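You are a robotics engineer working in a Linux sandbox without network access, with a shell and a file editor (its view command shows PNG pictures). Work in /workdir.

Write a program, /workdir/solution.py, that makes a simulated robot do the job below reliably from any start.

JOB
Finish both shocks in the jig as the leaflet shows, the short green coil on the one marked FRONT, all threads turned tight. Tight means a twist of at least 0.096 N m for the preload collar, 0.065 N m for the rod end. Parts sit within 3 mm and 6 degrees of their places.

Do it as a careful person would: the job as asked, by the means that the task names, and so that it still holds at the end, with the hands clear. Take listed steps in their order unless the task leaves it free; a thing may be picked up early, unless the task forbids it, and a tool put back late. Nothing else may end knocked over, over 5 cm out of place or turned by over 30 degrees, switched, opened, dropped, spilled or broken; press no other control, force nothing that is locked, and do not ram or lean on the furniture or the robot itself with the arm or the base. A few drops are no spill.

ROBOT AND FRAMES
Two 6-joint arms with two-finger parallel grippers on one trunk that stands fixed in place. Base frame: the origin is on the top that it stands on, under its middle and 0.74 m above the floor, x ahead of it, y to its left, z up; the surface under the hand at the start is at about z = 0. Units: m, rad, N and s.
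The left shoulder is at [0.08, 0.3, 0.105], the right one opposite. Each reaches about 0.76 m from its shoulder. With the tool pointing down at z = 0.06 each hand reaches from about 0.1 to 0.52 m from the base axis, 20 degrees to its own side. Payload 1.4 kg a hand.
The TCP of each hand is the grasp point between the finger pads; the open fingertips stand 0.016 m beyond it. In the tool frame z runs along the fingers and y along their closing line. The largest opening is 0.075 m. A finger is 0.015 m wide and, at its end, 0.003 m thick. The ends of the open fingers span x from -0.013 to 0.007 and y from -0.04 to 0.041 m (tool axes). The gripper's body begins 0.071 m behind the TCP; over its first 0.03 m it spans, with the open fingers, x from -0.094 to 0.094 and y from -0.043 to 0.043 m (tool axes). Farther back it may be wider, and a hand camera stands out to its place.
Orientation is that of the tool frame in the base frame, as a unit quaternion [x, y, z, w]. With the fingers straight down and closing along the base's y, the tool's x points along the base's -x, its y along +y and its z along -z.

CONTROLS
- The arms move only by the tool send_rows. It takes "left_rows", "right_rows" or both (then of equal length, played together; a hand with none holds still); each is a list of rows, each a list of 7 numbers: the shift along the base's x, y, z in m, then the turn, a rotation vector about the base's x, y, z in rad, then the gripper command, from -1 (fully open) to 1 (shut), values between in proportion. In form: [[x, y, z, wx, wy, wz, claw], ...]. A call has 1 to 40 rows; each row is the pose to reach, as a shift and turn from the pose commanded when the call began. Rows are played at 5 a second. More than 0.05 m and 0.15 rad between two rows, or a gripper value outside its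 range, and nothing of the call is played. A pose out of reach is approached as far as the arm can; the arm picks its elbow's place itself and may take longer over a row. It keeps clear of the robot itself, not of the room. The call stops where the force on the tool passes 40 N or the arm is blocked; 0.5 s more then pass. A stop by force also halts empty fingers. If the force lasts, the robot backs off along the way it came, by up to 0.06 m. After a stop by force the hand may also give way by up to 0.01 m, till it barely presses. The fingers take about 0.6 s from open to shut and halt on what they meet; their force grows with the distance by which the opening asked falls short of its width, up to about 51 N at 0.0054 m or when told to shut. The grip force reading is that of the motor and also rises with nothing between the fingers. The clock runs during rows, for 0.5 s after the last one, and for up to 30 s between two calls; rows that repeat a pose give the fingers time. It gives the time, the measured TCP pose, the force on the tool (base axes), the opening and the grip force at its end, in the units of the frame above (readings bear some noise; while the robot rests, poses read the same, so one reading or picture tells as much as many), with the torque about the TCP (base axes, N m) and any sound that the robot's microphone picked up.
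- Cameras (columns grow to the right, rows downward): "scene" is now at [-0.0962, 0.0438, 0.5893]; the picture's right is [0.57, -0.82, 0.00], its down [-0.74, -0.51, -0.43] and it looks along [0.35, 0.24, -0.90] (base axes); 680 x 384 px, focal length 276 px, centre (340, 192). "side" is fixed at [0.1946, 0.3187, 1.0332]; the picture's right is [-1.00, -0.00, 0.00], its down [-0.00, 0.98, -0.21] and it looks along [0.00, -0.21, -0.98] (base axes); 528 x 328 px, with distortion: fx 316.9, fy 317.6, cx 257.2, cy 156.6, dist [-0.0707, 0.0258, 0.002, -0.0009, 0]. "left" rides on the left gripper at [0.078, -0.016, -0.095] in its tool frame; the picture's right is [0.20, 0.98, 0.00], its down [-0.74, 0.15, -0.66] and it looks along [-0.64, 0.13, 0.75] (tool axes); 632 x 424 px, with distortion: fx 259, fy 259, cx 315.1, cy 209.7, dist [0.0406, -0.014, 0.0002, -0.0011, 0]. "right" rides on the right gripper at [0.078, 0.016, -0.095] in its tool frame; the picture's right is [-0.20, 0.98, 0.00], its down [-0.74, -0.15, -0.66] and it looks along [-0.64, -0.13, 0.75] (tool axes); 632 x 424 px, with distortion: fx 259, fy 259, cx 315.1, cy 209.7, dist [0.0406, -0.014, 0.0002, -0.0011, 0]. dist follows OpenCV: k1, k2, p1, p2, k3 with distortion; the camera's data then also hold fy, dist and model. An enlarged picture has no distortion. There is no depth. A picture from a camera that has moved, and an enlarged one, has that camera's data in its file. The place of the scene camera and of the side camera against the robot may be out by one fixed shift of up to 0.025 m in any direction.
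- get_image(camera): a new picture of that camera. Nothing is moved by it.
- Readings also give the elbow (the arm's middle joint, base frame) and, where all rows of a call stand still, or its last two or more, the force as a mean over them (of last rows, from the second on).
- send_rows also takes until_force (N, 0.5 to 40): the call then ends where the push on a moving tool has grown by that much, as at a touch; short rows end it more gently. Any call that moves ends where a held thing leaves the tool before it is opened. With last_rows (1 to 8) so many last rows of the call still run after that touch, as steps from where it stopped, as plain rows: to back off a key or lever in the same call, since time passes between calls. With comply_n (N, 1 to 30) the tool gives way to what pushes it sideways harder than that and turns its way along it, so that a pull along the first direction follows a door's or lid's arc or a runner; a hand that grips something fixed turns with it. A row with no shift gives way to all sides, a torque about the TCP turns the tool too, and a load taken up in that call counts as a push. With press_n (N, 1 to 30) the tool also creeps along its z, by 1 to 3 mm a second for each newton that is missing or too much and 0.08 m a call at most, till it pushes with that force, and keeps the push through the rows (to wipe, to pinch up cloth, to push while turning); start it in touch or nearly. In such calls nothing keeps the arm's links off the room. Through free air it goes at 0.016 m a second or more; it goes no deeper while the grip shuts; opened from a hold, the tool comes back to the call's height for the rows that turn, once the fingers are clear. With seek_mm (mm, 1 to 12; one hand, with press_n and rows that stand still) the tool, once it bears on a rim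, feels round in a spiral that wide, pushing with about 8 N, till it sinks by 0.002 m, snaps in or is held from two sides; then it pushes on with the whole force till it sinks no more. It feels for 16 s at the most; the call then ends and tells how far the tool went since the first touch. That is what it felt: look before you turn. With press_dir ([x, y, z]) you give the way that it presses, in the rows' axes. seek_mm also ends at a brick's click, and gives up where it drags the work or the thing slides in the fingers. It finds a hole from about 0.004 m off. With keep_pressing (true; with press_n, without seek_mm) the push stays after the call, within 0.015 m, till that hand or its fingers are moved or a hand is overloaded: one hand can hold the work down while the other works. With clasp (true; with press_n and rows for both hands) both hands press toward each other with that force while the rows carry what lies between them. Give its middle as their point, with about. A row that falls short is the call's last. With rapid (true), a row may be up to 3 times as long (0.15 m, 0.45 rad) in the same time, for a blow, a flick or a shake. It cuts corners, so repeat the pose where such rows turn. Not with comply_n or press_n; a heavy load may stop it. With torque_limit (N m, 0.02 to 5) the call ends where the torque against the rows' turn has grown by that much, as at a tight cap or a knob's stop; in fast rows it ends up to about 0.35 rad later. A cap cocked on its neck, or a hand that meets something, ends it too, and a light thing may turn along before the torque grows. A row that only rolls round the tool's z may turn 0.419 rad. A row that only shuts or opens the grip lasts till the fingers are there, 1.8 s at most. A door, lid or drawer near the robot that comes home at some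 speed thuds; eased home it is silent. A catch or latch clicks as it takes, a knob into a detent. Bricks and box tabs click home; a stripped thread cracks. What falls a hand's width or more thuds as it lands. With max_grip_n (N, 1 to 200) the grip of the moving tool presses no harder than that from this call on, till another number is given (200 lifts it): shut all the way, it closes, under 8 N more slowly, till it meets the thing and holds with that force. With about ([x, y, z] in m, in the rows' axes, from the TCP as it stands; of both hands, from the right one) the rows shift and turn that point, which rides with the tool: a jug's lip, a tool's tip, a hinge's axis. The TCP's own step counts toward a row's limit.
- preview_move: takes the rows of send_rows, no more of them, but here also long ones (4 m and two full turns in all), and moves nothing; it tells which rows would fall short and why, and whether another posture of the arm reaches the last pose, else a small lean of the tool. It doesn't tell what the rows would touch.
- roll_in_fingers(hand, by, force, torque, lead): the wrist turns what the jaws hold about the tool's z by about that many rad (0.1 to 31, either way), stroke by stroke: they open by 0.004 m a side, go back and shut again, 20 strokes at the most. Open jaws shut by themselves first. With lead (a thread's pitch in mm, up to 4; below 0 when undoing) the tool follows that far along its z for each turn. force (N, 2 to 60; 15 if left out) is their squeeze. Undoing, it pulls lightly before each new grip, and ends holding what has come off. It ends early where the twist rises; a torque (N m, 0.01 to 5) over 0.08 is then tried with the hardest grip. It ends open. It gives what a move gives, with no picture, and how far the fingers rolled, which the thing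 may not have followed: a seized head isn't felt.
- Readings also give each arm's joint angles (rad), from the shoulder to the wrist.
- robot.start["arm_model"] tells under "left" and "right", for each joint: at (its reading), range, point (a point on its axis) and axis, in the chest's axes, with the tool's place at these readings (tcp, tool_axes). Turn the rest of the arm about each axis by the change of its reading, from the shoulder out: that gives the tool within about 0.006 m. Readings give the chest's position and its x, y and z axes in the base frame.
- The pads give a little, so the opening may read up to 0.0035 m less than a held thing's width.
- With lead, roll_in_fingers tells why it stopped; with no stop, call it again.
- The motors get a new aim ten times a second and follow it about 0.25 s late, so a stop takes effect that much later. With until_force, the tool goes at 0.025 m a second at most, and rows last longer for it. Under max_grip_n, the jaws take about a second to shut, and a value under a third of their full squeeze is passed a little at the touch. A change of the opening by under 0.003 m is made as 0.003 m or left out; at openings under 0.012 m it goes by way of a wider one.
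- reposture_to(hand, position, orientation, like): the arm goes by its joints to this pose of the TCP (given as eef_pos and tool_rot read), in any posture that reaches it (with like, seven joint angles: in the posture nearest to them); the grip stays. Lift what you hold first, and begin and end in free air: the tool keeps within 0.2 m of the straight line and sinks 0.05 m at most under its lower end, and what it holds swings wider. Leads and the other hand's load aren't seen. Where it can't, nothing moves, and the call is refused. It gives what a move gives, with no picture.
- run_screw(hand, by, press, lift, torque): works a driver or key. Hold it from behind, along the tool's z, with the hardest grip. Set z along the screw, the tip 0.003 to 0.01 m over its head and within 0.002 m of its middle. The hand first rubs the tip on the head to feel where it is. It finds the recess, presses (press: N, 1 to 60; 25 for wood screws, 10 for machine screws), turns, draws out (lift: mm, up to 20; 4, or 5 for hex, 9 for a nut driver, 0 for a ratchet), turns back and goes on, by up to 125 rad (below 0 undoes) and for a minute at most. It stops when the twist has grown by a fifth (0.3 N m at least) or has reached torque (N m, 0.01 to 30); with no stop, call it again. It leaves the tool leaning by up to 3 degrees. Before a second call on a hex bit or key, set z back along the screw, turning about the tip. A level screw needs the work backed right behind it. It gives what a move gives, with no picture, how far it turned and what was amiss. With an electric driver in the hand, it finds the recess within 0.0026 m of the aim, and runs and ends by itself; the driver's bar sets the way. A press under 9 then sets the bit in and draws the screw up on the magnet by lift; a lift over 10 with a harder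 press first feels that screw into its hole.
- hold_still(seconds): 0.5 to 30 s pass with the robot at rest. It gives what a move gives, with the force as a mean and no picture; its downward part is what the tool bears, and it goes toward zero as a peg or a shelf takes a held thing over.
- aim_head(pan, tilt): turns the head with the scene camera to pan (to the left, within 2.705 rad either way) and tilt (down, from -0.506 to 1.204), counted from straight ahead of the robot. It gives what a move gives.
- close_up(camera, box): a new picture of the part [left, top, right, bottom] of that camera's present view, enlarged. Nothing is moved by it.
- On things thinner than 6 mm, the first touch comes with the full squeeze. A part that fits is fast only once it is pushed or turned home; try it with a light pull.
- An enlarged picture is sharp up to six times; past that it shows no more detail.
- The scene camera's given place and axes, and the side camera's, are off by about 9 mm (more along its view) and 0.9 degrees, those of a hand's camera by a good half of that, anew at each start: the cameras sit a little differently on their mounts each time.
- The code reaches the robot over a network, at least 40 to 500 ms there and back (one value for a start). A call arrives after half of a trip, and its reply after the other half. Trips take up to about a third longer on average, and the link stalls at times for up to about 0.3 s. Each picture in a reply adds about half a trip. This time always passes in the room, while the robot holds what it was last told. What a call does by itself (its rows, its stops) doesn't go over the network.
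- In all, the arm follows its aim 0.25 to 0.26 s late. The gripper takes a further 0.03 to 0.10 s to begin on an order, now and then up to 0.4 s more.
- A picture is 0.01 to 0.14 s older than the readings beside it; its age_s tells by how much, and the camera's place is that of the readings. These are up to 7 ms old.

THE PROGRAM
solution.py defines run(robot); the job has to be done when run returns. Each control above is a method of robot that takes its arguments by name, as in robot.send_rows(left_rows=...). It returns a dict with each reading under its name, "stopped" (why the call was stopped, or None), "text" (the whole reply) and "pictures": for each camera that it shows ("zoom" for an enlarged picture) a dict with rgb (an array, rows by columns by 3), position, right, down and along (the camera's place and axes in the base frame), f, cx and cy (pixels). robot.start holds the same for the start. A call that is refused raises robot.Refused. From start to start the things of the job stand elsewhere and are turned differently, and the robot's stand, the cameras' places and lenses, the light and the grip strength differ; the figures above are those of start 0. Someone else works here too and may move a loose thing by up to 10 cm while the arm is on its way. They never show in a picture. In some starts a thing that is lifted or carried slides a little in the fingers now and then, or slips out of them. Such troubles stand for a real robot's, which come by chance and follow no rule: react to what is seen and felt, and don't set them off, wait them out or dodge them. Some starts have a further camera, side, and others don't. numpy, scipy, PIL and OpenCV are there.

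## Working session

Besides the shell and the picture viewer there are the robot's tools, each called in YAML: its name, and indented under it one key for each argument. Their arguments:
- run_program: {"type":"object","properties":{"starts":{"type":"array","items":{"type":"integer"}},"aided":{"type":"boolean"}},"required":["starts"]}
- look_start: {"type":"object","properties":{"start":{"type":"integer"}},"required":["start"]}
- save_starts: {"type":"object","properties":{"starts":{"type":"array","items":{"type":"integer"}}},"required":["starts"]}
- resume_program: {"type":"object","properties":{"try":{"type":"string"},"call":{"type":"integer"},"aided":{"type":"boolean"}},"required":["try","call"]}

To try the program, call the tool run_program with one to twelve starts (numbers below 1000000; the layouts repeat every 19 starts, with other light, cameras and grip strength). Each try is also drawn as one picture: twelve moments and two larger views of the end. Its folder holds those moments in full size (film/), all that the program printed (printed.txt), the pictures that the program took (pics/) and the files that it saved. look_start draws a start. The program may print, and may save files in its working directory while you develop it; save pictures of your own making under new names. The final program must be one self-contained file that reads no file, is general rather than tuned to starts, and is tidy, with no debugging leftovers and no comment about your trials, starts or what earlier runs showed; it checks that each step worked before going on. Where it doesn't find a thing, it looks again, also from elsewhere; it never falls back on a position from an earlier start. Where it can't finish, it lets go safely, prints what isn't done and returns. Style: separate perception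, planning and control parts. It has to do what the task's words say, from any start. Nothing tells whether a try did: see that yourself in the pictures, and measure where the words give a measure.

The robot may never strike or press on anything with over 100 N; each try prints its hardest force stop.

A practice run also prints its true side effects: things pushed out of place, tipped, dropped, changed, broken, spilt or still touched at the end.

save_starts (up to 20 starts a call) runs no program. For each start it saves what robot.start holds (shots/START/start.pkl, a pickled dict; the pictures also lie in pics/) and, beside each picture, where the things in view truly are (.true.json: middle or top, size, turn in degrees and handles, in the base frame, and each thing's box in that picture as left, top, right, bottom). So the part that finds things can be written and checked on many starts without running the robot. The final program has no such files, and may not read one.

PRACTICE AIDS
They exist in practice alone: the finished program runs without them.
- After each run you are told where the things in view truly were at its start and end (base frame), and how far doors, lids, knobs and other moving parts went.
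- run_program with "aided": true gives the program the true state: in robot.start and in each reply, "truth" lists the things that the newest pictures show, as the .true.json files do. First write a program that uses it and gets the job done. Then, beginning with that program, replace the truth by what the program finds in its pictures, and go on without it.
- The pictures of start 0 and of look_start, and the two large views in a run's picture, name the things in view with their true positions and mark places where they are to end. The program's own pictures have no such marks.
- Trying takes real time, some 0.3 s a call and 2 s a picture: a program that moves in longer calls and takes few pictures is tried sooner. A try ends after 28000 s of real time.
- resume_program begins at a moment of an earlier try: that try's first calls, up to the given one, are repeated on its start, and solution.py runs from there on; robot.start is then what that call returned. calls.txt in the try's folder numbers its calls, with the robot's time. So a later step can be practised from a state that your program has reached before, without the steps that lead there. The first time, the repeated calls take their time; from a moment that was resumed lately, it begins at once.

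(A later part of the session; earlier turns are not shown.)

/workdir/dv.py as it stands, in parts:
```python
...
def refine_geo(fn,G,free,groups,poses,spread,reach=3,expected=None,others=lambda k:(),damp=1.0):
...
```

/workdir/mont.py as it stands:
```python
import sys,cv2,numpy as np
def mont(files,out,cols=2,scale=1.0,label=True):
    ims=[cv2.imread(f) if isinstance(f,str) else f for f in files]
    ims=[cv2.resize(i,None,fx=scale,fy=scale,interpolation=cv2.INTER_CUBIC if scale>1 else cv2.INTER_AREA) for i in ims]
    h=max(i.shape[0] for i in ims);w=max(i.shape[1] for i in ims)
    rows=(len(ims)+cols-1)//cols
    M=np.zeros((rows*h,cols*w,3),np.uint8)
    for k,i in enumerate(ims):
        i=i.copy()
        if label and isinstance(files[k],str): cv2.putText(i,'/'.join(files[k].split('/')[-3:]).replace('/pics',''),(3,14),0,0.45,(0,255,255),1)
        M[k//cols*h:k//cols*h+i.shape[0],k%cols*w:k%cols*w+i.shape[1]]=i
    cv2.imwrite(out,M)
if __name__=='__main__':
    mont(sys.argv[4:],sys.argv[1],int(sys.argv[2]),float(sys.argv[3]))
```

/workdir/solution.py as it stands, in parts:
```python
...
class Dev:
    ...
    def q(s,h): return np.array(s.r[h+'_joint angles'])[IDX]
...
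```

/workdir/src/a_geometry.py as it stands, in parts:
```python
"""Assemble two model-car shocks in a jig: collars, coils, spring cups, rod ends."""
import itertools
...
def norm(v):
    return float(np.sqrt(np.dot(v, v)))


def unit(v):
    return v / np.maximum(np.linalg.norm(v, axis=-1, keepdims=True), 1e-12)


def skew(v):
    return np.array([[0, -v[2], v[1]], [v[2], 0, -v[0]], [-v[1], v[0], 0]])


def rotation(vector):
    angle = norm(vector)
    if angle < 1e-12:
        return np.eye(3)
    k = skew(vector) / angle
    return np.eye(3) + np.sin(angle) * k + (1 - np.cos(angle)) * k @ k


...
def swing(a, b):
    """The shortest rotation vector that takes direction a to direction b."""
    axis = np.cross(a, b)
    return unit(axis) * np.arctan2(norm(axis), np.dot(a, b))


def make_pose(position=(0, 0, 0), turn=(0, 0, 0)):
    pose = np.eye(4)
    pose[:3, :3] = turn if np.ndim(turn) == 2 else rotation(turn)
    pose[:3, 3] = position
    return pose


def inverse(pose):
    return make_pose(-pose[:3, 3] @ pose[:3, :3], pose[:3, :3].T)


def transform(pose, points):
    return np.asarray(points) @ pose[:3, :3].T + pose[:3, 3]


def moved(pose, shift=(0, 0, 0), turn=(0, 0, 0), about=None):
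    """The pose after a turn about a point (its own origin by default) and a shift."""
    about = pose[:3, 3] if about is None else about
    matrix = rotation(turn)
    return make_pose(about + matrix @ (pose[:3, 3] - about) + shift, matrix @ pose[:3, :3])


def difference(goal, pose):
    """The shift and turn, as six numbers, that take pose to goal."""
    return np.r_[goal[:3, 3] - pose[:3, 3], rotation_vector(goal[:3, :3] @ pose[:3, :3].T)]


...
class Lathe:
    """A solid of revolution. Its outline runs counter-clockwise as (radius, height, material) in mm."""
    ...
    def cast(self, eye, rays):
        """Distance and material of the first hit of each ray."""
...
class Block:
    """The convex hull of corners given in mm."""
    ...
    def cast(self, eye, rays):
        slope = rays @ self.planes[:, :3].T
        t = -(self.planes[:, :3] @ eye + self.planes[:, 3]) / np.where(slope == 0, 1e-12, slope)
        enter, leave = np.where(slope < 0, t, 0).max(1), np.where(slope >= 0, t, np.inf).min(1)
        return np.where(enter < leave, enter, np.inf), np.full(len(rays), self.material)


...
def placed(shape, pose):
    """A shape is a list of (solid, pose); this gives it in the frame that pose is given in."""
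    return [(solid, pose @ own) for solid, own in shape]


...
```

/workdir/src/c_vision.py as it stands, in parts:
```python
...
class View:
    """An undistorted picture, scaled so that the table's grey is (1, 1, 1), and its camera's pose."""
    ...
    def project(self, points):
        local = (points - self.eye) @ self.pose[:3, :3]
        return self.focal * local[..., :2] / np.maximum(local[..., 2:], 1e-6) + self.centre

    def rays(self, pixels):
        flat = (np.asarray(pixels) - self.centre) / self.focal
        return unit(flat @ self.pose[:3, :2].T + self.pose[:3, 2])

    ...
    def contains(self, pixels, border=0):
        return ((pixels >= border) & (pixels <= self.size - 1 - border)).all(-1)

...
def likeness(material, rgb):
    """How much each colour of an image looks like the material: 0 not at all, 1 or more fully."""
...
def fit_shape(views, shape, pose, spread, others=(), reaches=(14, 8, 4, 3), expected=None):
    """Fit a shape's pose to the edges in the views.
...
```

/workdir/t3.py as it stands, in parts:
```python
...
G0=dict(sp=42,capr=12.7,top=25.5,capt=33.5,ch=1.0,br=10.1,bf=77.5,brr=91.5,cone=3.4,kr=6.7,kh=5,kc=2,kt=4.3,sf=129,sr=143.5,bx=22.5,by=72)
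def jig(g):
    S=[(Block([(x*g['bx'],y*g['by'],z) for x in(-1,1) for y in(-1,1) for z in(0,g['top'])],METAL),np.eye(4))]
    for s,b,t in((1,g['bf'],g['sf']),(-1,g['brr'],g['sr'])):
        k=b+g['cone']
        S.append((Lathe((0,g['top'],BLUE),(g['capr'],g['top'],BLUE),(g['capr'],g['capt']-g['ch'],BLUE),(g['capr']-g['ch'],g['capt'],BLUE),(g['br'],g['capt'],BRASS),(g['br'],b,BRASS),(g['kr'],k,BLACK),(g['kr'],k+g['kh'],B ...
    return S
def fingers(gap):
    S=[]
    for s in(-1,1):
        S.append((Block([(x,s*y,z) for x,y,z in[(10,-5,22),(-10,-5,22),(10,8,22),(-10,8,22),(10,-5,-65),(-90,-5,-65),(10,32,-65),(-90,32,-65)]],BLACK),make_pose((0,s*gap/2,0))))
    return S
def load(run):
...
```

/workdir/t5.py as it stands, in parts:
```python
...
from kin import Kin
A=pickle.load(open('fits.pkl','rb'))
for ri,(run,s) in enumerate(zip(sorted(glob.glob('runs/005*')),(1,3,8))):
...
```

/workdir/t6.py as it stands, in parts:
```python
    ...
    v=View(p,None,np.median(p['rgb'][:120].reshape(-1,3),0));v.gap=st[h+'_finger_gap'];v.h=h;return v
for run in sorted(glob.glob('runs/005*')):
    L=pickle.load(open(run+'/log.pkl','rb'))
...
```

```bash
cd /workdir; cat > t8.py <<'E'
from t3 import *
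A=pickle.load(open('fits.pkl','rb'))
def collar(g): return [(Lathe((g['ri'],0,RED),(g['ro']-g['c'],0,RED),(g['ro'],g['c'],RED),(g['ro'],g['h']-g['c'],RED),(g['ro']-g['c'],g['h'],RED),(g['rt'],g['h'],RED),(g['rt'],g['hi'],RED),(g['ri'],0)),np.eye(4))]
def cup(g): return [(Lathe((g['ri'],0,WHITE),(g['rs'],0,WHITE),(g['rs'],g['z0'],WHITE),(g['ro'],g['z0'],WHITE),(g['ro'],g['z1'],WHITE),(g['ri'],g['h'],METAL),(g['ri'],0)),np.eye(4))]
def rod(g): return [(Lathe((0,0,BLACK),(g['r'],0,BLACK),(g['r'],g['z1'],BLACK),(g['rn'],15.5,BLACK),(0,15.5)),np.eye(4)),
  (Lathe((0,-g['b'],BRASS),(g['rb'],-g['b'],BRASS),(g['rb'],-g['t'],BLACK),(g['re']-g['c'],-g['t'],BLACK),(g['re'],g['c']-g['t'],BLACK),(g['re'],g['t']-g['c'],BLACK),(g['re']-g['c'],g['t'],BLACK),(g['rb'],g['t'],BRASS),(g['rb'],g['b'],BRASS),(0,g['b'])),make_pose((0,0,g['ze']*MM),(np.pi/2,0,0)))]
def board(g): return [(Block([(x*g['x'],y*g['y'],z) for x in(-1,1) for y in(-1,1) for z in(0,g['z'])],WOOD),np.eye(4))]
M={'preload collar':(collar,dict(ri=11,rt=10.8,ro=15,c=0.7,h=9.3,hi=2),4.6),'spring cup':(cup,dict(ri=2.4,rs=9,z0=4,ro=14,z1=9,h=12),6),'rod end':(rod,dict(r=6,z1=11,rn=3.5,b=4.6,t=4,rb=3,re=7,c=0.7,ze=21),14),'peg board':(board,dict(x=50,y=62,z=8),10)}
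data={k:([],[]) for k in M}
for ri,run in enumerate(sorted(glob.glob('runs/005*'))):
    V,S=load(run);J=make_pose(S['J'])
    for v,a in zip(V,A[44*ri:]):
        T=J@inverse(a['J']);v.pose=T@v.pose;v.hidden=placed(v.hidden,T)+placed(jig(G0),J)
    for t in S['r']['truth']:
        if t['name'] not in M or 0<t['tilt']<80:continue
        fn,g,hc=M[t['name']];c=np.array(t['centre'])
        vs=[v for v in V if v.contains(v.project(c),-60 if 'board' in t['name'] else 15) and np.isinf(cast(v.hidden,v.eye,unit(c-v.eye)[None])[0][0])]
        if len(vs)<5:continue
        Rs=[rotation([0,0,t['yaw']*DEG])] if t['tilt']==0 else [rotation([0,0,t['yaw']*DEG+k*np.pi])@rotation([98*DEG,0,0]) for k in(0,1)]
        F=[fit_shape(vs[::max(1,len(vs)//5)],fn(g),make_pose(c-R[:,2]*hc*MM+dx*X,R),[0.02]*3+[0.02,0.02,0.1],reaches=(30,20,12,8,4)) for R in Rs for dx in(0,-0.008)]
        f=max(F,key=lambda f:f.support);print(run,t['name'],len(vs),F.index(f),'%.2f'%f.support,(transform(f.pose,hc*MM*Z)-c)*1000)
        if f.support>0.45:data[t['name']][0].append(vs);data[t['name']][1].append(f.pose)
ims=[]
for k,(fn,G,_) in M.items():
    gr,P=data[k]
    for it in range(5):G,P=refine_geo(lambda g,v:fn(g),G,[n for n in G if n not in('rs','hi','z0')],gr,P,[0.01]*3+[0.1]*3,reach=4)
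    print(k,G,[round(float(p[2,3]*1000),1) for p in P],[round(float(np.arccos(p[2,2])/DEG),1) for p in P])
E
time python3 t8.py | grep -v '^{'
```

```text
runs/005_start1 preload collar 37 1 0.89 [ 5.4  -0.48 -1.81]
runs/005_start1 rod end 36 0 0.86 [ 5.32  0.48 -1.87]
runs/005_start1 preload collar 12 0 0.96 [ 5.04  0.37 -1.86]
runs/005_start1 rod end 30 0 0.93 [ 4.97  0.09 -1.19]
runs/005_start1 peg board 30 0 0.79 [ 5.33 -0.45 -0.91]
runs/005_start1 peg board 15 0 0.91 [ 4.56  0.55 -1.39]
runs/005_start3 spring cup 35 0 0.64 [ 4.85  0.29 -0.96]
runs/005_start3 spring cup 5 0 0.69 [ 5.55  0.11 -1.04]
runs/005_start3 preload collar 17 0 0.93 [ 5.08 -0.04 -1.79]
runs/005_start3 rod end 30 0 0.94 [ 5.1  -0.3  -1.76]
runs/005_start3 preload collar 40 1 0.98 [ 5.   -0.28 -1.44]
runs/005_start3 rod end 15 0 0.93 [ 4.95 -0.32 -1.53]
runs/005_start3 peg board 30 1 0.98 [ 4.67 -0.23 -1.09]
runs/005_start3 peg board 29 0 0.99 [ 5.07  0.11 -0.83]
runs/005_start8 spring cup 38 0 0.88 [ 5.4  -0.03 -1.11]
runs/005_start8 preload collar 16 0 0.97 [ 5.71 -0.2  -1.97]
runs/005_start8 preload collar 5 0 1.00 [ 5.4   1.47 -2.52]
runs/005_start8 rod end 37 0 0.89 [ 5.12  0.12 -1.35]
runs/005_start8 peg board 23 0 1.00 [ 4.89 -0.23 -0.67]
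runs/005_start8 peg board 22 1 0.96 [ 5.11 -0.34 -1.07]
preload collar {'ri': 10.738, 'rt': 9.945, 'ro': 14.791, 'c': 0.263, 'h': 8.173, 'hi': 2} [-0.4, -1.0, -0.8, -0.5, -0.7, -0.9] [0.3, 0.2, 0.1, 0.3, 0.1, 0.2]
spring cup {'ri': 2.193, 'rs': 9, 'z0': 4, 'ro': 13.906, 'z1': 9.597, 'h': 12.434} [-1.2, -1.6, -1.5] [0.6, 0.5, 0.2]
rod end {'r': 5.756, 'z1': 10.159, 'rn': 3.338, 'b': 4.416, 't': 4.385, 'rb': 3.11, 're': 6.935, 'c': 1.476, 'ze': 20.667} [6.4, 6.8, 6.4, 6.3, 7.1] [98.5, 98.0, 98.3, 98.1, 98.8]
peg board {'x': 49.97, 'y': 61.699, 'z': 7.41} [-0.6, -1.0, -0.8, -0.6, -0.3, -0.7] [0.2, 0.4, 0.3, 0.1, 0.2, 0.3]
real	0m22.735s
user	0m22.332s
sys	0m0.543s
```

```bash
cd /workdir
cat > src/b_shapes.py <<'E'

# =============================================================================
# The shapes of the kit and of the fingers
# =============================================================================

NOTHING, METAL, WOOD, WHITE, BRASS, BLACK, GREEN, ORANGE, BLUE, RED = range(10)
ORIGIN = np.eye(4)
CAP_TOP = 32 * MM


def box_shape(half_x, half_y, height, material):
    corners = itertools.product((-half_x, half_x), (-half_y, half_y), (0, height))
    return [(Block(list(corners), material), ORIGIN)]


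class Shock:
    """One of the two shock bodies, with its measures in the jig's frame."""

    def __init__(self, name, y, body_top, tip):
        self.name, self.body_top, self.tip = name, body_top * MM, tip * MM
        self.frame = make_pose((0, y * MM, 0))
        self.solid = Lathe((0, 24, BLUE), (12.77, 24, BLUE), (12.77, 31.05, BLUE), (11.9, 31.95, BLUE),
                           (9.8, 31.95, BRASS), (9.8, body_top, BRASS), (6.46, body_top + 3, BLACK),
                           (6.46, body_top + 7.95, BLACK), (2.85, body_top + 11.7, BLACK), (2, body_top + 11.7, METAL),
                           (2, tip - 0.7, METAL), (1.3, tip, METAL), (0, tip))


FRONT, REAR = SHOCKS = Shock("FRONT", 42.1, 75.9, 125.1), Shock("REAR", -42.1, 89.9, 141.0)
JIG = box_shape(23.55, 71.7, 24, METAL) + [(shock.solid, shock.frame) for shock in SHOCKS]
BOARD = box_shape(50, 61.9, 8, WOOD)


class Kind:
    """A kind of loose part. Its frame lies in its lower face, with z up its axis as it is mounted."""

    def __init__(self, name, material, radius, height, shape):
        self.name, self.material, self.shape = name, material, shape
        self.radius, self.height = radius * MM, height * MM


def coil_kind(name, material, height):
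    outline = Lathe((0, 0, material), (13, 0, material), (13, height, material), (0, height))
    return Kind(name, material, 13, height, [(outline, ORIGIN)])


COLLAR = Kind("preload collar", RED, 15, 9, [(Lathe(
    (11, 0.3, RED), (14.5, 0.3, RED), (14.85, 0.6, RED), (14.85, 8.5, RED), (14.5, 8.8, RED), (10, 8.8, RED),
    (10, 2, RED), (11, 0.3)), ORIGIN)])
GREEN_COIL = coil_kind("short green coil", GREEN, 68)
ORANGE_COIL = coil_kind("long orange coil", ORANGE, 84)
CUP = Kind("spring cup", WHITE, 14, 12, [(Lathe(
    (2.2, 0, WHITE), (9, 0, WHITE), (9, 4, WHITE), (13.95, 4, WHITE), (13.95, 9.2, WHITE), (2.2, 12, METAL),
    (2.2, 0)), ORIGIN)])
ROD_END = Kind("rod end", BLACK, 7, 28, [
    (Lathe((0, 0, BLACK), (5.8, 0, BLACK), (5.8, 10.2, BLACK), (3.35, 15.5, BLACK), (0, 15.5)), ORIGIN),
    (Lathe((0, -4.5, BRASS), (3.1, -4.5, BRASS), (3.1, -4.3, BLACK), (5.5, -4.3, BLACK), (6.95, -2.9, BLACK),
           (6.95, 2.9, BLACK), (5.5, 4.3, BLACK), (3.1, 4.3, BRASS), (3.1, 4.5, BRASS), (0, 4.5)),
     make_pose((0, 0, 20.7 * MM), (np.pi / 2, 0, 0)))])
COILS = (GREEN_COIL, ORANGE_COIL)

MAX_GAP = 75 * MM
FINGERTIP = 16 * MM
FINGER_SECTIONS = np.array([  # z, the ends in x, and the inner and outer face in y, in mm
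    (16, -5, 7, 0, 2.8), (-11.3, -28.9, 7.1, 0.76, 7.66), (-56, -62.1, 7.4, 3.57, 26.2)])
FINGER_BLOCKS = [
    (Block([(x, side * y, z) for z, *ends in pair for x in ends[:2] for y in ends[2:]], BLACK), side)
    for side in (-1, 1) for pair in zip(FINGER_SECTIONS, FINGER_SECTIONS[1:])]
PALM = [(Block([(x, y, z) for x, z in ((10, -56), (-38, -24), (-100, -24), (-100, -80), (10, -80))
                for y in (-90, 90)], METAL), ORIGIN)]


def finger_shape(gap):
    return [(block, make_pose((0, side * gap / 2, 0))) for block, side in FINGER_BLOCKS]


# =============================================================================
# The arm's kinematics
# =============================================================================

JOINTS = [0, 1, 3, 4, 5, 6]


def axis_rotations(axis, angles):
    k = skew(axis)
    return np.eye(3) + np.sin(angles)[..., None, None] * k + (1 - np.cos(angles))[..., None, None] * (k @ k)


class Kinematics:
    """Closed-form kinematics: azimuth, three pitch joints, a sideways joint and a roll."""

    def __init__(self, model, chest):
        points, axes = np.array(model["point"])[JOINTS] + chest, np.array(model["axis"])[JOINTS]
        tool = make_pose(model["tcp"] + chest, Rotation.from_matrix(np.transpose(model["tool_axes"])).as_matrix())
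        wrist = points[4] + axes[4] * ((points[5] - points[4]) @ axes[4])
        self.base = np.r_[points[0, :2], points[1, 2]]
        self.reach_offset = norm((points[1] - points[0])[:2])
        self.lengths = np.linalg.norm(np.diff([*points[1:4], wrist], axis=0), axis=1)
        self.tool_offset = (tool[:3, 3] - wrist) @ tool[:3, :3]
        joints = self.joints(tool)
        signs = np.sign((self.links(joints)[2] * axes).sum(1))
        limits = joints + signs * (np.array(model["range"])[JOINTS].T - np.array(model["at"])[JOINTS])
        self.lower, self.upper = limits.min(0), limits.max(0)

    def links(self, q):
        """The tool's pose, and a point and the direction of each joint's axis; q may be a stack."""
        pitches = np.cumsum(q[..., 1:4], axis=-1)
        plane = axis_rotations(Z, q[..., 0])
        out, across = plane[..., 0], plane[..., 1]
        points = [self.base + 0 * out, self.base + self.reach_offset * out]
        for i, length in enumerate(self.lengths):
            pitch = pitches[..., i, None]
            points.append(points[-1] + length * (np.sin(pitch) * out + np.cos(pitch) * Z))
        wrist = plane @ axis_rotations(Y, pitches[..., 2]) @ axis_rotations(X, q[..., 4])
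        tool = np.zeros((*q.shape[:-1], 4, 4))
        tool[..., :3, :3] = wrist @ axis_rotations(Z, q[..., 5])
        tool[..., :3, 3] = points[-1] + tool[..., :3, :3] @ self.tool_offset
        tool[..., 3, 3] = 1
        axes = [Z + 0 * out, across, across, across, wrist[..., 0], wrist[..., 2]]
        return tool, np.stack(points + points[-1:], -2), np.stack(axes, -2)

    def pose(self, q):
        return self.links(q)[0]

    def jacobian(self, q, about):
        _, points, axes = self.links(q)
        return np.c_[np.cross(axes, about - points), axes].T

    def joints(self, tool):
        """The joint angles for a pose or a stack of poses; NaN where it is out of reach."""
        wrist = tool[..., :3, 3] - tool[..., :3, :3] @ self.tool_offset - self.base
        azimuth = np.arctan2(wrist[..., 1], wrist[..., 0])
        local = axis_rotations(Z, -azimuth) @ tool[..., :3, :3]
        pitch = np.arctan2(local[..., 0, 2], local[..., 2, 2]) % (2 * np.pi)
        upper_arm, forearm, hand = self.lengths
        out = np.hypot(wrist[..., 0], wrist[..., 1]) - self.reach_offset - hand * np.sin(pitch)
        up = wrist[..., 2] - hand * np.cos(pitch)
        with np.errstate(invalid="ignore"):
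            elbow = np.arccos((out ** 2 + up ** 2 - upper_arm ** 2 - forearm ** 2) / (2 * upper_arm * forearm))
            sideways = -np.arcsin(local[..., 1, 2])
        shoulder = np.arctan2(out, up) - np.arctan2(forearm * np.sin(elbow), upper_arm + forearm * np.cos(elbow))
        roll = np.arctan2(local[..., 1, 0], local[..., 1, 1])
        return np.stack([azimuth, shoulder, elbow, pitch - shoulder - elbow, sideways, roll], -1)

    def margin(self, q):
        """How far the joints are from their ends and from the stretched elbow and wrist; -1 if out of reach."""
        keep_off = np.array([0, 0, 0.3, 0, 0.15, 0])
        return np.nan_to_num(np.minimum(q - self.lower - keep_off, self.upper - keep_off - q).min(-1), nan=-1)


def hand_axes(heading, pitch=0.0, lean=0.0):
    """Tool axes with the camera behind the fingers as seen along heading; pitch lifts the fingers forward."""
    return axis_rotations(Z, np.asarray(heading)) @ axis_rotations(X, np.asarray(lean)) @ axis_rotations(
        Y, np.pi - np.asarray(pitch))

E
cat > src/d_calib.py <<'E'

# =============================================================================
# Perception: where the hands and their cameras truly are
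# =============================================================================

LINK_MASSES = np.array([0, 1.4, 1.0, 0.47, 0.4, 0.7])


class HandModel:
    """One arm's errors: its camera's mount (6), its joints' zeros (6) and their sag under gravity (6)."""

    SPREAD = np.r_[[5 * MM] * 3, [0.4 * DEG] * 3, np.array([1, 1, 1, 2.5, 2.5, 2.5]) * DEG,
                   np.array([0.01, 0.08, 0.08, 0.4, 0.4, 0.01]) * DEG]
    EXPECTED = np.r_[np.zeros(12), np.array([0, 0.03, 0.03, 0.6, 0.9, 0]) * DEG]
    PLAY = np.array([1.5, 1.0, 1.0, 2.0, 2.5, 2.5]) / 1000

    def __init__(self, kinematics, mount):
        self.kinematics, self.nominal_mount = kinematics, mount
        self.errors = self.EXPECTED.copy()
        self.play = np.zeros(6)

    @property
    def mount(self):
        return moved(self.nominal_mount, self.errors[:3], self.errors[3:6])

    def gravity_torques(self, q):
        tool, points, axes = self.kinematics.links(q)
        centres = np.vstack([(points[:4] + points[1:5]) / 2, points[4:] + np.outer((0.02, 0.07), tool[:3, 2])])
        levers = np.triu(np.tile(LINK_MASSES, (6, 1)))
        levers = levers @ centres - levers.sum(1)[:, None] * points
        return 9.81 * (axes[:, 1] * levers[:, 0] - axes[:, 0] * levers[:, 1])

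    def offsets(self, q):
        """The true joint angles less the read ones."""
        return self.errors[6:12] + self.errors[12:] * self.gravity_torques(q) + self.play

    def camera(self, q):
        return self.kinematics.pose(q + self.offsets(q)) @ self.mount

    def sensitivity(self, q, about):
        """The camera's shift (taken at the point about) and turn for a change in each of the errors."""
        true = q + self.offsets(q)
        tool, joints = self.kinematics.pose(true), self.kinematics.jacobian(true, about)
        axes, lever = tool[:3, :3], about - (tool @ self.mount)[:3, 3]
        mount = np.block([[axes, -skew(lever) @ axes], [0 * axes, axes]])
        return np.c_[mount, joints, joints * self.gravity_torques(q)]


class Calibration:
    """Fits both arms' errors and the jig's place to every sighting of the jig and of the fingers."""

    def __init__(self, hands):
        self.hands = hands
        self.jig = None
        self.sightings = []
        self.mounts = {}

    def add_fingers(self, hand, fit):
        """fit is that of the fingers in the tool's frame, seen from the nominal mount."""
        mount = inverse(fit.pose) @ hand.nominal_mount
        to_origin = np.block([[np.eye(3), skew(mount[:3, 3])], [np.zeros((3, 3)), np.eye(3)]])
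        hand.errors[:6] = difference(mount, hand.nominal_mount)
        self.mounts[hand] = hand.errors[:6].copy(), to_origin.T @ fit.information @ to_origin

    def add_jig(self, hand, q, camera, fit):
        if self.jig is None:
            self.jig = make_pose(fit.pose[:3, 3] * (1, 1, 0))
        noise = np.linalg.inv(fit.information + np.eye(6)) + np.diag([0.1 * MM] * 3 + [0.03 * DEG] * 3) ** 2
        self.sightings = [s for s in self.sightings if s[0] is not hand or np.abs(s[1] - q).max() > 0.05]
        self.sightings.append((hand, q, inverse(camera) @ fit.pose, noise))
        plays = [each.play for each in self.hands]
        for each in self.hands:
            each.play = np.zeros(6)
        for _ in range(3 if len(self.sightings) < 10 else 1):
            self.improve()
        residual, slope, covariance = self.compare(*self.sightings[-1])
        for each, play in zip(self.hands, plays):
            each.play = play
        hand.play = hand.PLAY ** 2 * (slope[:, 6:12].T @ np.linalg.solve(covariance, residual))

    def compare(self, hand, q, seen, noise):
        slope = hand.sensitivity(q, self.jig[:3, 3])
        covariance = noise + slope[:, 6:12] * hand.PLAY ** 2 @ slope[:, 6:12].T
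        return difference(self.jig, hand.camera(q) @ seen), slope, covariance

    def improve(self):
        """One Gauss-Newton step; the unknowns are the jig's x, y and heading, then each hand's errors."""
        size = len(HandModel.SPREAD)
        first = {hand: 3 + size * i for i, hand in enumerate(self.hands)}
        normal = np.diag(np.r_[1.0, 1.0, 1.0, np.tile(HandModel.SPREAD ** -2, len(self.hands))])
        gradient = normal @ np.concatenate([np.zeros(3)] + [hand.EXPECTED - hand.errors for hand in self.hands])
        for hand, (errors, information) in self.mounts.items():
            block = slice(first[hand], first[hand] + 6)
            normal[block, block] += information
            gradient[block] += information @ (errors - hand.errors[:6])
        for hand, *sighting in self.sightings:
            residual, slope, covariance = self.compare(hand, *sighting)
            jacobian = np.zeros((6, len(normal)))
            jacobian[(0, 1, 5), (0, 1, 2)] = -1
            jacobian[:, first[hand]:first[hand] + size] = slope
            weight = np.linalg.inv(covariance)
            if len(self.sightings) >= 10:
                weight /= np.sqrt(1 + residual @ weight @ residual / 40)
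            normal += jacobian.T @ weight @ jacobian
            gradient += jacobian.T @ weight @ residual
        step = np.linalg.solve(normal, gradient)
        self.jig = moved(self.jig, (*step[:2], 0), step[2] * Z)
        for hand in self.hands:
            hand.errors += step[first[hand]:first[hand] + size]

E
cat > src/f_plan.py <<'E'

# =============================================================================
# Planning: clearance and free paths
# =============================================================================


class Setback(Exception):
    """A step did not work out; it may be tried again."""


class Obstacle:
    """A box, or with two half sizes a cylinder about its z axis. Its doubt is how far off it may be."""

    def __init__(self, pose, half, owner=None, doubt=0.0):
        self.pose, self.half, self.owner, self.doubt = pose, np.array(half, float), owner, doubt

    def distance(self, points):
        local = np.abs((points - self.pose[:3, 3]) @ self.pose[:3, :3])
        if len(self.half) == 2:
            local = np.stack([np.hypot(local[..., 0], local[..., 1]), local[..., 2]], -1)
        beyond = local - self.half
        return np.sqrt((np.maximum(beyond, 0) ** 2).sum(-1)) + np.minimum(beyond.max(-1), 0) - self.doubt


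def upright(frame, half, bottom, top, owner=None, doubt=0.0):
    """An obstacle along the z axis of frame; half is a radius, or the half sizes in x and y."""
    return Obstacle(frame @ make_pose((0, 0, (bottom + top) / 2)), np.r_[half, (top - bottom) / 2], owner, doubt)


def beam(start, end, radius):
    return upright(make_pose(start, swing(Z + 1e-6 * X, end - start)), radius, -radius, norm(end - start) + radius)


def finger_balls():
    """Balls (x, y, z, radius) that fill one finger, with y counted from its pad."""
    balls = []
    for z, back in ((14.5, -6), (11, -9), (7, -13), (2, -17), (-4, -23), (-11, -29), (-20, -37), (-31, -47),
                    (-44, -66), (-58, -102)):
        inner, outer = (np.interp(-z, -FINGER_SECTIONS[:, 0], FINGER_SECTIONS[:, k]) for k in (3, 4))
        radius = (outer - inner) / 2
        for x in np.linspace(back + radius, 7 - radius, min(6, int((7 - back) / radius / 1.5))):
            balls.append((x, inner + radius, z, radius))
    return MM * np.array(balls)


FINGER_BALLS = finger_balls()
BODY_BALLS = MM * np.array(
    [(x, y, -82, 13) for x in (-82, -58, -33, -9) for y in (-32, -16, 0, 16, 32)]
    + [(-44, 0, z, 34) for z in (-110, -135, -160)] + [(-82, 0, -104, 19)]
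    + [(x, 0, -127, 14) for x in (0, 20, 40, 60)] + [(93, y, -117, 20) for y in (-16, 16)])
LINK_RADII = (0.05, 0.06, 0.045)


def hand_balls(gap):
    finger = FINGER_BALLS + (0, gap / 2, 0, 0)
    return np.vstack([finger, finger * (1, -1, 1, 1), BODY_BALLS])


def part_balls(kind, pose):
    """Balls along the wall of a part that has this pose."""
    radius = 4 * MM
    angles = np.arange(8) * np.pi / 4
    centres = [((kind.radius - radius) * np.cos(a), (kind.radius - radius) * np.sin(a), z) for a in angles
               for z in np.linspace(radius, kind.height - radius, 1 + int(kind.height / (13 * MM)))]
    return np.c_[transform(pose, centres), np.full(len(centres), radius)]


class Space:
    """The room that one arm has among the obstacles, with its hand made of the given balls."""

    def __init__(self, kinematics, obstacles, balls):
        self.kinematics, self.obstacles, self.balls = kinematics, obstacles, balls
        self.own_base = upright(make_pose(kinematics.base * (1, 1, 0)), 0.05, 0, 0.14)

    def clearance(self, q, table_allowance=0.0):
        """The least distance to anything, up to 5 cm, for each of a stack of joint angles."""
        tool, joints, axes = self.kinematics.links(q)
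        hand = self.balls[:, :3] @ tool[:, :3, :3].transpose(0, 2, 1) + tool[:, None, :3, 3]
        links = [np.linspace(joints[:, i + 1], joints[:, i + 2], 5, axis=1)[:, 1:] for i in range(3)]
        motor = joints[:, 4:5] - 0.065 * axes[:, 4:5]
        points = np.concatenate([hand, *links, motor], axis=1)
        radii = np.r_[self.balls[:, 3], np.repeat(LINK_RADII, 4), 0.042]
        upper_arm = np.linalg.norm(hand[:, -len(BODY_BALLS):, None] - links[0][:, None], axis=-1).min(-1) - 0.035
        least = np.min([(points[..., 2] - radii).min(1) + table_allowance,
                        (self.own_base.distance(hand) - self.balls[:, 3]).min(1),
                        (upper_arm - BODY_BALLS[:, 3]).min(1), np.full(len(q), 0.05)], axis=0)
        for obstacle in self.obstacles:
            extent = np.abs(obstacle.pose[:3, :3]) @ obstacle.half[[0, -2, -1]] + obstacle.doubt
            reach = extent + (radii + np.maximum(least, 0)[:, None])[..., None]
            rows, columns = np.nonzero((np.abs(points - obstacle.pose[:3, 3]) < reach).all(-1))
            np.minimum.at(least, rows, obstacle.distance(points[rows, columns]) - radii[columns])
        return least

    def is_free(self, corners, allowed):
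        path = np.vstack([np.linspace(a, b, 2 + int(np.abs(b - a).max() / 0.03)) for a, b in zip(corners, corners[1:])])
        return all((self.clearance(part) >= allowed(part)).all() for part in (path[::5], path))

    def route(self, start, goal, wanted=22 * MM):
        """The corners of a free path in joint space; near its ends it may be as tight as they are."""
        at_ends = self.clearance(np.array([start, goal])) - 2 * MM

        def allowed(path):
            away = np.abs(path[:, None] - (start, goal)).max(-1)
            return np.minimum((at_ends + 0.04 * away).min(1), wanted)

        if self.is_free([start, goal], allowed):
            return [goal]
        random = np.random.default_rng(0)
        for scatter in (0.1, 0.3, 0.6):
            routes = []
            for _ in range(60):
                shares = [(0, 1), (0,), (1,), (0.5,), (0, 0.5, 1)][random.integers(5)]
                lift = random.uniform(0, 0.25 + scatter, 3) * (-0.5, -0.8, 0.5)
                corners = [start + share * (goal - start) + np.r_[0, lift, 0, 0]
                           + random.normal(0, scatter * (1 if share == 0.5 else 0.3), 6) for share in shares]
                corners = np.clip(corners, self.kinematics.lower + 0.1, self.kinematics.upper - 0.1)
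                if self.kinematics.margin(corners).min() > 0:
                    routes.append(np.array([start, *corners, goal]))
            for corners in sorted(routes, key=lambda c: np.linalg.norm(np.diff(c, axis=0), axis=1).sum()):
                if self.is_free(corners, allowed):
                    return list(corners[1:])
            wanted *= 0.7
        raise Setback("no free path")

E
cat > src/h_arm.py <<'E'

# =============================================================================
# Control: one arm
# =============================================================================

FRICTION_LAG = np.array([4.0, 4.5, 4.5, 6.0, 6.0, 5.0]) / 1000
DITHER = np.array([1, -0.85, 0.7, -0.6, 0.5, -0.4, 0.3, -0.15, 0])


def camera_pose(picture):
    axes = np.c_[picture["right"], picture["down"], picture["along"]]
    return make_pose(picture["position"], Rotation.from_matrix(axes).as_matrix())


class Camera:
    """Takes enlarged pictures of chosen points."""

    def __init__(self, robot, name):
        self.robot, self.name = robot, name
        self.full = robot.start["pictures"][name]
        self.grey = table_grey(self.full["rgb"])

    def frame(self, pose, points):
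        """The box of the full picture that holds the points; the whole picture without points."""
        size = np.array(self.full["rgb"].shape[1::-1])
        if points is None:
            return [0, 0, int(size[0]), int(size[1])]
        local = transform(inverse(pose), points)
        pixels = self.full["f"] * local[:, :2] / np.maximum(local[:, 2:], 0.01) + (self.full["cx"], self.full["cy"])
        low, high = np.clip(pixels.min(0), 0, size), np.clip(pixels.max(0), 0, size)
        half = size / 2 * max(((high - low) / size).max(), 1 / 6)
        middle = np.clip((low + high) / 2, half, size - half)
        return [int(value) for value in np.r_[middle - half, middle + half]]

    def take(self, pose, points=None):
        return self.robot.close_up(camera=self.name, box=self.frame(pose, points))["pictures"]["zoom"]


def table_grey(rgb):
    """The colour of the table: the median of the picture's greyish pixels that are not dark."""
    pixels = rgb[::3, ::3].reshape(-1, 3).astype(float)
    brightness = pixels.max(1)
    greyish = (np.ptp(pixels, axis=1) <= 0.3 * brightness) & (brightness >= 0.45 * np.percentile(brightness, 90))
    return np.maximum(np.median(pixels[greyish] if greyish.any() else pixels, axis=0), 1)


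class Arm:
    """Moves one arm in true joint angles and poses, allowing for its errors and its friction."""

    def __init__(self, robot, side):
        self.robot, self.side = robot, side
        self.kinematics = Kinematics(robot.start["arm_model"][side], np.round(robot.start["chest position"], 3))
        self.camera = Camera(robot, side)
        self.read(robot.start)
        self.model = HandModel(self.kinematics, inverse(self.reading) @ camera_pose(self.camera.full))
        self.command = self.reading
        self.opening = MAX_GAP
        self.held = None

    def read(self, reply):
        axes = Rotation.from_quat(reply[self.side + "_tool_rot"]).as_matrix()
        self.reading = make_pose(reply[self.side + "_eef_pos"], axes)
        self.gap = reply[self.side + "_finger_gap"]
        self.force = np.array(reply.get(self.side + "_mean force", reply[self.side + "_ft_force"]))
        self.moment = np.array(reply[self.side + "_moment"])

    @property
    def motors(self):
        return self.kinematics.joints(self.reading)

    @property
    def joints(self):
        motors = self.motors
        return motors + self.model.offsets(motors)

    @property
    def pose(self):
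        return self.kinematics.pose(self.joints)

    def to_motors(self, joints):
        return joints - self.model.offsets(joints - self.model.errors[6:12])

    def margin(self, joints):
        return self.kinematics.margin(joints - self.model.errors[6:12])

    def solve(self, poses):
        joints = self.kinematics.joints(np.asarray(poses))
        if np.min(self.margin(joints)) < 0:
            raise Setback("out of reach")
        return joints

    def send(self, motor_rows, openings=None, **options):
        """Play motor angles, one row each; openings may give the fingers' opening for each row."""
        motor_rows = np.clip(motor_rows, self.kinematics.lower + 0.002, self.kinematics.upper - 0.002)
        poses = self.kinematics.pose(motor_rows)
        openings = [self.opening] * len(poses) if openings is None else openings
        for first in range(0, len(poses), 40):
            batch = list(zip(poses, openings))[first:first + 40]
            rows = [[*difference(pose, self.command).tolist(), float(1 - 2 * opening / MAX_GAP)]
                    for pose, opening in batch]
            reply = self.robot.send_rows(**{self.side + "_rows": rows}, **options)
            self.read(reply)
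            self.command, self.opening = batch[-1]
            if reply["stopped"] or "out of reach" in reply["text"]:
                short = difference(self.command, self.reading)
                self.command = self.reading
                if reply["stopped"] or norm(short[:3]) > 10 * MM or norm(short[3:]) > 0.05:
                    raise Setback(f"the {self.side} arm was held up: {reply['stopped'] or 'out of reach'}")

    def rows_through(self, corners, speed=1.0):
        """Motor rows from the present command through true joint angles, easing in and out."""
        path = np.array([self.kinematics.joints(self.command)] + [self.to_motors(q) for q in corners])
        path = np.vstack([np.linspace(a, b, 12, endpoint=False) for a, b in zip(path, path[1:])] + [path[-1]])
        poses = self.kinematics.pose(path)
        effort = np.max([np.linalg.norm(np.diff(poses[:, :3, 3], axis=0), axis=1) / 0.04,
                         np.linalg.norm(np.diff(poses[:, :3, :3], axis=0), axis=(1, 2)) / np.sqrt(2) / 0.14,
                         np.abs(np.diff(path, axis=0)).max(1) / 0.2], axis=0)
        progress = np.r_[0, np.cumsum(effort)] / speed
        count = int(progress[-1]) + 2
        pace = np.r_[0.5, np.ones(count - 2), 0.4]
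        stations = np.cumsum(pace) / pace.sum() * progress[-1]
        return np.array([np.interp(stations, progress, column) for column in path.T]).T

    def travel(self, corners, speed=1.0):
        rows = self.rows_through(corners, speed)
        self.send(np.vstack([rows, rows[-1]]))

    def line_rows(self, start, goal, step):
        """Motor rows along a straight line, each ahead by the lag that friction causes."""
        change = difference(goal, start)
        count = 1 + int(max(norm(change[:3]) / step, norm(change[3:]) / 0.1))
        poses = [moved(start, *(share * change).reshape(2, 3)) for share in np.linspace(0, 1, count + 1)]
        return self.lead_rows(poses)

    def lead_rows(self, poses):
        motors = np.array([self.to_motors(q) for q in self.solve(poses)])
        return motors[1:] + FRICTION_LAG * np.tanh(np.diff(motors, axis=0) / 0.001)

    def line(self, goal, step=8 * MM):
        self.send(self.line_rows(self.pose, goal, step))

    def settle(self, goal, point=None, tolerance=0.7 * MM, tries=3):
        """Shake the joints free of their friction until the point that rides with the tool is at its goal."""
        own = np.zeros(3) if point is None else transform(inverse(goal), point)
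        motors = self.to_motors(self.solve(goal))
        for _ in range(tries):
            far = norm(difference(goal, self.pose) * (1, 1, 1, 0.1, 0.1, 0.1)) > 6 * MM
            approach = self.line_rows(self.pose, goal, 8 * MM) if far else np.zeros((0, 6))
            self.send(np.vstack([approach, motors + 2.2 * np.outer(DITHER, FRICTION_LAG * (1, 1, -1, 1, -1, 1))]))
            error = difference(self.reading, self.command)
            self.command = moved(self.command, *(0.6 * error).reshape(2, 3))
            if norm(transform(self.pose, own) - transform(goal, own)) < tolerance:
                break

    def grip(self, opening, force=None):
        options = {} if force is None else {"max_grip_n": force}
        self.send([self.kinematics.joints(self.command)] * 2, [opening] * 2, **options)

    def look(self, points=None):
        """An enlarged picture of the points from this hand's camera."""
        picture = self.camera.take(self.model.camera(self.motors), points)
        self.reading = camera_pose(picture) @ inverse(self.model.nominal_mount)
        return self.locate(View(picture, None, self.camera.grey))

    def locate(self, view):
        """Give a view that was just taken the camera's pose, and tell it what the hand hides."""
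        view.pose = self.model.camera(self.motors)
        view.hidden = placed(finger_shape(self.gap) + PALM, self.pose)
        return view

E
cat > devtail.py <<'E'

# ---- development scaffolding ----
import pickle, time, os, traceback
np.set_printoptions(precision=2, suppress=True, linewidth=170)
SC = np.array([1000] * 3 + [180 / np.pi] * 3)
LOG = open('log.txt', 'w')
def log(*a): print(*a, file=LOG, flush=True)
class Spy:
    n = 0
    last = None
    truth = None
    def __init__(s, rb): s.rb = rb; s.start = rb.start; s.Refused = rb.Refused
    def __getattr__(s, name):
        if name.startswith('__'): raise AttributeError(name)
        def f(**k):
            r = getattr(s.rb, name)(**k); Spy.n += 1
            if 'time_s' in r: Spy.last = r
            if r.get('truth'): Spy.truth = r['truth']
            odd = [l for l in r['text'].split('\n') if not l.startswith(('time_s', 'left_', 'right_', 'chest', 'head', 'taken')) and 'joints allow' not in l and 'of its own' not in l]
            if odd or r['stopped']: log('  !!', Spy.n, name, r['stopped'], odd)
            return r
        return f
    def __reduce__(s): return (int, ())
def true_things(name, near):
    T = [t for t in Spy.truth or [] if t['name'] == name]
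    if T:
        t = min(T, key=lambda t: norm(np.array(t['centre']) - near)); return t['centre'], t['yaw'], t['tilt'], {k: v for k, v in t.items() if k not in ('name', 'centre', 'yaw', 'tilt', 'box', 'size')}
_look = Arm.look
os.makedirs('views', exist_ok=True)
def look_logged(self, points=None):
    v = _look(self, points); v.n = Spy.n
    pickle.dump(dict(side=self.side, pose=v.pose, tool=self.pose, gap=self.gap, grey=self.camera.grey, f=v.focal, cx=v.centre[0] + .5, cy=v.centre[1] + .5, motors=self.motors), open(f'views/{Spy.n:03d}.pkl', 'wb'))
    return v
Arm.look = look_logged
E
cat >> dv.py <<'E'
def loadview(run,n):
    d=pickle.load(open(f'{run}/views/{n:03d}.pkl','rb'));d['rgb']=cv2.imread(f'{run}/pics/{n:03d}_zoom.png')[...,::-1]
    v=View(d,d['pose'],d['grey']);v.d=d;v.n=n
    if 'tool' in d:v.tool=d['tool'];v.hidden=placed(finger_shape(d['gap'])+PALM,d['tool'])
    return v
E
cat > xbase.py <<'E'
def around(centre, r): return np.asarray(centre) + r * np.array(list(itertools.product((-1, 1), repeat=3))) * 0.75
KINDS = {k.name: k for k in (COLLAR, CUP, ROD_END, GREEN_COIL, ORANGE_COIL)}
class Rig:
    def __init__(s, robot):
        s.robot = robot; s.arms = [Arm(robot, h) for h in ('left', 'right')]; s.cal = Calibration([a.model for a in s.arms])
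        T = robot.start['truth']; s.obs = []; s.parts = []
        l = min((t for t in T if t['name'] == 'leaflet'), key=lambda t: t['centre'][1])['centre']
        s.J0 = make_pose([0.305 if l[0] > 0.5 else 0.255, l[1] + 0.51, 0]); s.T = T
    def things(s):
        A = ORIGIN if s.cal.jig is None else s.cal.jig @ inverse(s.J0); J = A @ s.J0; s.obs = []; s.parts = []
        for t in s.T:
            P = A @ make_pose(t['centre'], (0, 0, t['yaw'] * DEG)); h = np.array(t['size']) / 2
            if t['name'] == 'leaflet': s.obs.append(Obstacle(P @ make_pose((0, 0.0, -0.015), (-0.47, 0, 0)), (0.21, 0.036, 0.149)))
            elif t['name'] in KINDS:
                k = KINDS[t['name']]
                if t['tilt'] > 60: P = P @ make_pose(turn=(t['tilt'] * DEG, 0, 0))
                P = P @ make_pose((0, 0, -k.height / 2)); s.obs.append(upright(P, k.radius, 0, k.height, len(s.parts))); s.parts.append((k, P))
            elif t['name'] == 'peg board': s.obs.append(upright(P, h[:2], -0.01, 0.003))
            else: s.obs.append(Obstacle(P, h))
        s.obs += [upright(make_pose((-0.02, 0, 0)), 0.07, 0, 0.7), upright(J, (0.024, 0.072), 0, 0.024)]
        for k in SHOCKS: s.obs += [upright(J @ k.frame, 0.01, 0, k.body_top + 0.008, k), upright(J @ k.frame, 0.002, 0, k.tip, k)]
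    def space(s, a, skip=(), gap=None):
        b = hand_balls(a.gap if gap is None else gap)
        if a.held: b = np.vstack([part_balls(*a.held), b])
        return Space(a.kinematics, [o for o in s.obs if o.owner is None or o.owner not in skip], b)
    def go(s, a, pose): a.travel(s.space(a).route(a.joints, a.solve(pose)))
    def park(s, a): a.travel(s.space(a).route(a.joints, np.array([0.15 if a.side == 'left' else -0.15, -0.5, 1.65, 1.4, 0, 0])))
    def jigpts(s, J, pad): return transform(J, [(x * (0.024 + pad), y * (0.072 + pad), 0) for x in (-1, 1) for y in (-1, 1)] + [(x * pad, y * (0.045 + pad), 0.14 + pad) for x in (-1, 1) for y in (-1, 1)])
    def sight(s, a, first=False, others=()):
        J = s.J0 if s.cal.jig is None else s.cal.jig
        v = a.look(s.jigpts(J, 0.035 if first else 0.008))
        if a.held: others = [*others, *placed(a.held[0].shape, a.pose @ a.held[1])]
        P = J
        if first:
            ys, xs = np.mgrid[0:v.size[1]:4, 0:v.size[0]:4]; m = cast(placed(JIG, J), v.eye, v.rays(np.c_[xs.ravel(), ys.ravel()]))[1].reshape(xs.shape); sc = 0
            for k, w in ((BLUE, 3), (BRASS, 1)):
                t = (m == k).astype('f'); t -= cv2.GaussianBlur(t, (0, 0), 5)
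                sc = sc + w * cv2.matchTemplate(np.pad(likeness(k, v.rgb[::4, ::4]).astype('f'), 30), t, cv2.TM_CCORR)
            c = J[:3, 3] + 0.05 * Z; P = moved(J, turn=swing(c - v.eye, v.rays(v.project(c) + (np.array(cv2.minMaxLoc(sc)[3]) - 30) * 4)), about=v.eye)
        f = fit_shape([v], JIG, P, [0.02] * 3 + [0.1] * 3 if first else [0.003] * 3 + [0.015] * 3, others, reaches=(25, 20, 14, 8, 4, 3, 3) if first else (12, 6, 3, 3))
        p0 = a.pose
        if f.support > 0.5 and f.count > 40: s.cal.add_jig(a.model, a.motors, v.pose, f)
        log('sight', v.n, a.side, '%.2f' % f.support, f.count, difference(f.pose, J) * SC, 'tool', difference(inverse(s.cal.jig) @ a.pose, inverse(J) @ p0) * SC)
        return a.locate(v)
    def calibrate(s):
        s.things()
        for a in s.arms: s.park(a)
        for a in s.arms:
            sg = 1 if a.side == 'left' else -1; V = []
            J = s.J0[:3, 3]; az = np.arctan2(*(J - a.kinematics.base)[1::-1])
            for k, (hd, pitch, back, z, gap) in enumerate(((az, 0.6, 0.05, 0.21, 75), (az + sg * 0.9, 0.35, 0.05, 0.17, 45), (az, 0.5, 0.12, 0.14, 60))):
                for ex in np.arange(0, 0.8, 0.05):
                    R = rotation(ex * np.array([np.sin(az), -np.cos(az), 0])) @ hand_axes(hd, pitch)
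                    P = make_pose(J + (-back * np.cos(hd), -back * np.sin(hd), z), R)
                    if a.margin(a.kinematics.joints(P)) > 0.08: break
                a.opening = gap * MM; s.go(a, P); v = a.look(transform(a.pose, [(x, y, z) for x, z in ((7, 25), (0, -35)) for y in (-50, 50)] * np.array(MM)))
                v.pose = a.model.nominal_mount; v.hidden = PALM; v.gap = a.gap; V.append(v)
                f = fit_shape(V, lambda v: finger_shape(v.gap), ORIGIN, [0.005] * 3 + [0.007] * 3, reaches=(40, 25, 12, 6, 3, 3)); s.cal.add_fingers(a.model, f)
                log('fingers', f.support, a.model.errors[:6] * SC)
                s.sight(a, True); s.things()
            a.opening = MAX_GAP; s.park(a)
            log(a.side, a.model.errors[6:] / DEG, s.cal.jig[:2, 3] * 1000)
    def fit_part(s, a, kind, P, tag=''):
        c = transform(P, kind.height / 2 * Z); v = a.look(around(c, 0.04))
        f = fit_shape([v], kind.shape, P, [0.006, 0.006, 0.001, 0.02, 0.02, 0.1], placed(JIG, s.cal.jig), reaches=(30, 16, 8, 4, 3))
        log('part', tag, v.n, kind.name, '%.2f' % f.support, f.count, difference(f.pose, P) * SC); return f.pose
    def inhand(s, a):
        kind, H = a.held; P = a.pose @ H; v = a.look(around(transform(P, kind.height / 2 * Z), 0.026))
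        f = fit_shape([v], kind.shape, P, [0.003] * 3 + [0.1] * 3, reaches=(30, 16, 8, 4, 3))
        a.held = kind, inverse(a.pose) @ f.pose
        log('inhand', v.n, kind.name, '%.2f' % f.support, f.count, 'gap', a.gap, difference(a.held[1], H) * SC, 'est', transform(s.J0 @ inverse(s.cal.jig) @ f.pose, kind.height / 2 * Z) * 1000, true_things(kind.name, P[:3, 3]))
    def pick(s, a, i, G, gap, force):
        "G: function part pose -> tool pose"
        kind, P = s.parts[i]; a.opening = MAX_GAP
        s.go(a, moved(G(P), 0.05 * Z)); P = s.fit_part(a, kind, P); a.opening = gap
        a.settle(moved(G(P), 0.015 * Z), tries=1); P = s.fit_part(a, kind, P)
        a.settle(G(P)); log('at grasp', difference(G(P), a.pose) * SC)
        a.grip(0, force); log('gap', a.gap, Spy.last[a.side + '_finger_force'], difference(G(P), a.pose) * SC)
        a.held = kind, inverse(a.pose) @ P; s.obs = [o for o in s.obs if o.owner != i]
        a.line(moved(G(P), 0.05 * Z)); s.inhand(a)
    def save(s, name):
        log('SAVE', name, Spy.n); pickle.dump((s, Spy.n), open(name + '.pkl', 'wb'))
    def scene(s, pts):
        c = Camera(s.robot, 'scene') if not hasattr(s, 'sc') else s.sc; s.sc = c; c.robot = s.robot; c.take(camera_pose(c.full), pts); log('scene', Spy.n)
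def restore(robot, path):
    s, Spy.n = pickle.load(open('/workdir/runs/' + path + '.pkl', 'rb')); s.robot = robot
    for a in s.arms: a.robot = robot
    return s
E
cat > x1.py <<'E'
def run(robot):
    robot = Spy(robot); s = Rig(robot); s.calibrate(); s.scene(s.jigpts(s.J0, 0.02)); s.save('cal')
    a = s.arms[0]; b = s.arms[1]
    i = min((i for i, p in enumerate(s.parts) if p[0] is COLLAR), key=lambda i: s.parts[i][1][0, 3])
    R = hand_axes(-0.5, 12 * DEG)
    s.pick(a, i, lambda P: make_pose(transform(P, 5.5 * MM * Z) - R @ (0, 0, 11.5 * MM), R), 44 * MM, 15)
    s.save('held')
    S = s.cal.jig @ FRONT.frame
    def tool_for(z):
        P = make_pose(S[:3, 3], hand_axes(-0.3, 12 * DEG)); P = moved(P, turn=swing((P @ a.held[1])[:3, 2], Z))
        return moved(P, (s.cal.jig @ FRONT.frame)[:3, 3] + z * Z - (P @ a.held[1])[:3, 3])
    s.go(a, tool_for(FRONT.tip + 0.012)); s.sight(a); s.inhand(a)
    a.settle(tool_for(FRONT.body_top + 0.012)); s.sight(a); a.settle(tool_for(FRONT.body_top + 0.006))
    for z in (70, 60, 50, 46, 43, 40, 37, 34):
        a.line(tool_for(z * MM), 3 * MM); log(z, difference(a.pose, tool_for(z * MM)) * SC, a.force, a.moment, true_things(COLLAR.name, S[:3, 3]))
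        if (a.pose @ a.held[1])[2, 3] > z * MM + 0.004: break
    s.inhand(a); s.sight(a); s.scene(s.jigpts(s.J0, 0.02)); s.save('on')
E
cat > mk.sh <<'E'
#!/bin/bash
cd /workdir; cat src/*.py devtail.py "$@" > solution.py; python3 -c "import ast;ast.parse(open('solution.py').read())"
E
chmod +x mk.sh; ./mk.sh xbase.py x1.py; python3 - <<'E'
from dv import *
st=pickle.load(open('shots/8/start.pkl','rb'))
class R: start=st
for h in('left','right'):
    a=Arm(R,h);print(a.motors,a.kinematics.lower,a.kinematics.upper,a.kinematics.lengths*1000,a.kinematics.tool_offset*1000,difference(a.kinematics.pose(a.motors),a.reading),a.model.gravity_torques(a.motors),a.camera.grey)
print(len(hand_balls(0.03)))
E
```

```text
[-0.01  0.44  1.08  1.63  0.01 -0.01] [-3.02 -1.54 -0.21 -1.3  -1.54 -2.06] [2.58 2.06 2.81 1.78 1.54 2.06] [264.01 252.24  73.95] [ 43.98   0.01 166.34] [ 0.  0.  0. -0. -0.  0.] [ 0.    8.72  5.09 -0.03 -0.    0.  ] [148. 149. 144.]
[ 0.01  0.46  1.05  1.67 -0.01  0.01] [-2.58 -1.54 -0.2  -1.3  -1.54 -2.06] [3.02 2.06 2.81 1.78 1.54 2.06] [264.04 252.29  74.06] [ 43.97   0.01 166.32] [ 0.  0.  0.  0. -0.  0.] [ 0.    8.81  5.07 -0.04  0.   -0.  ] [166. 158. 146.]
142
```

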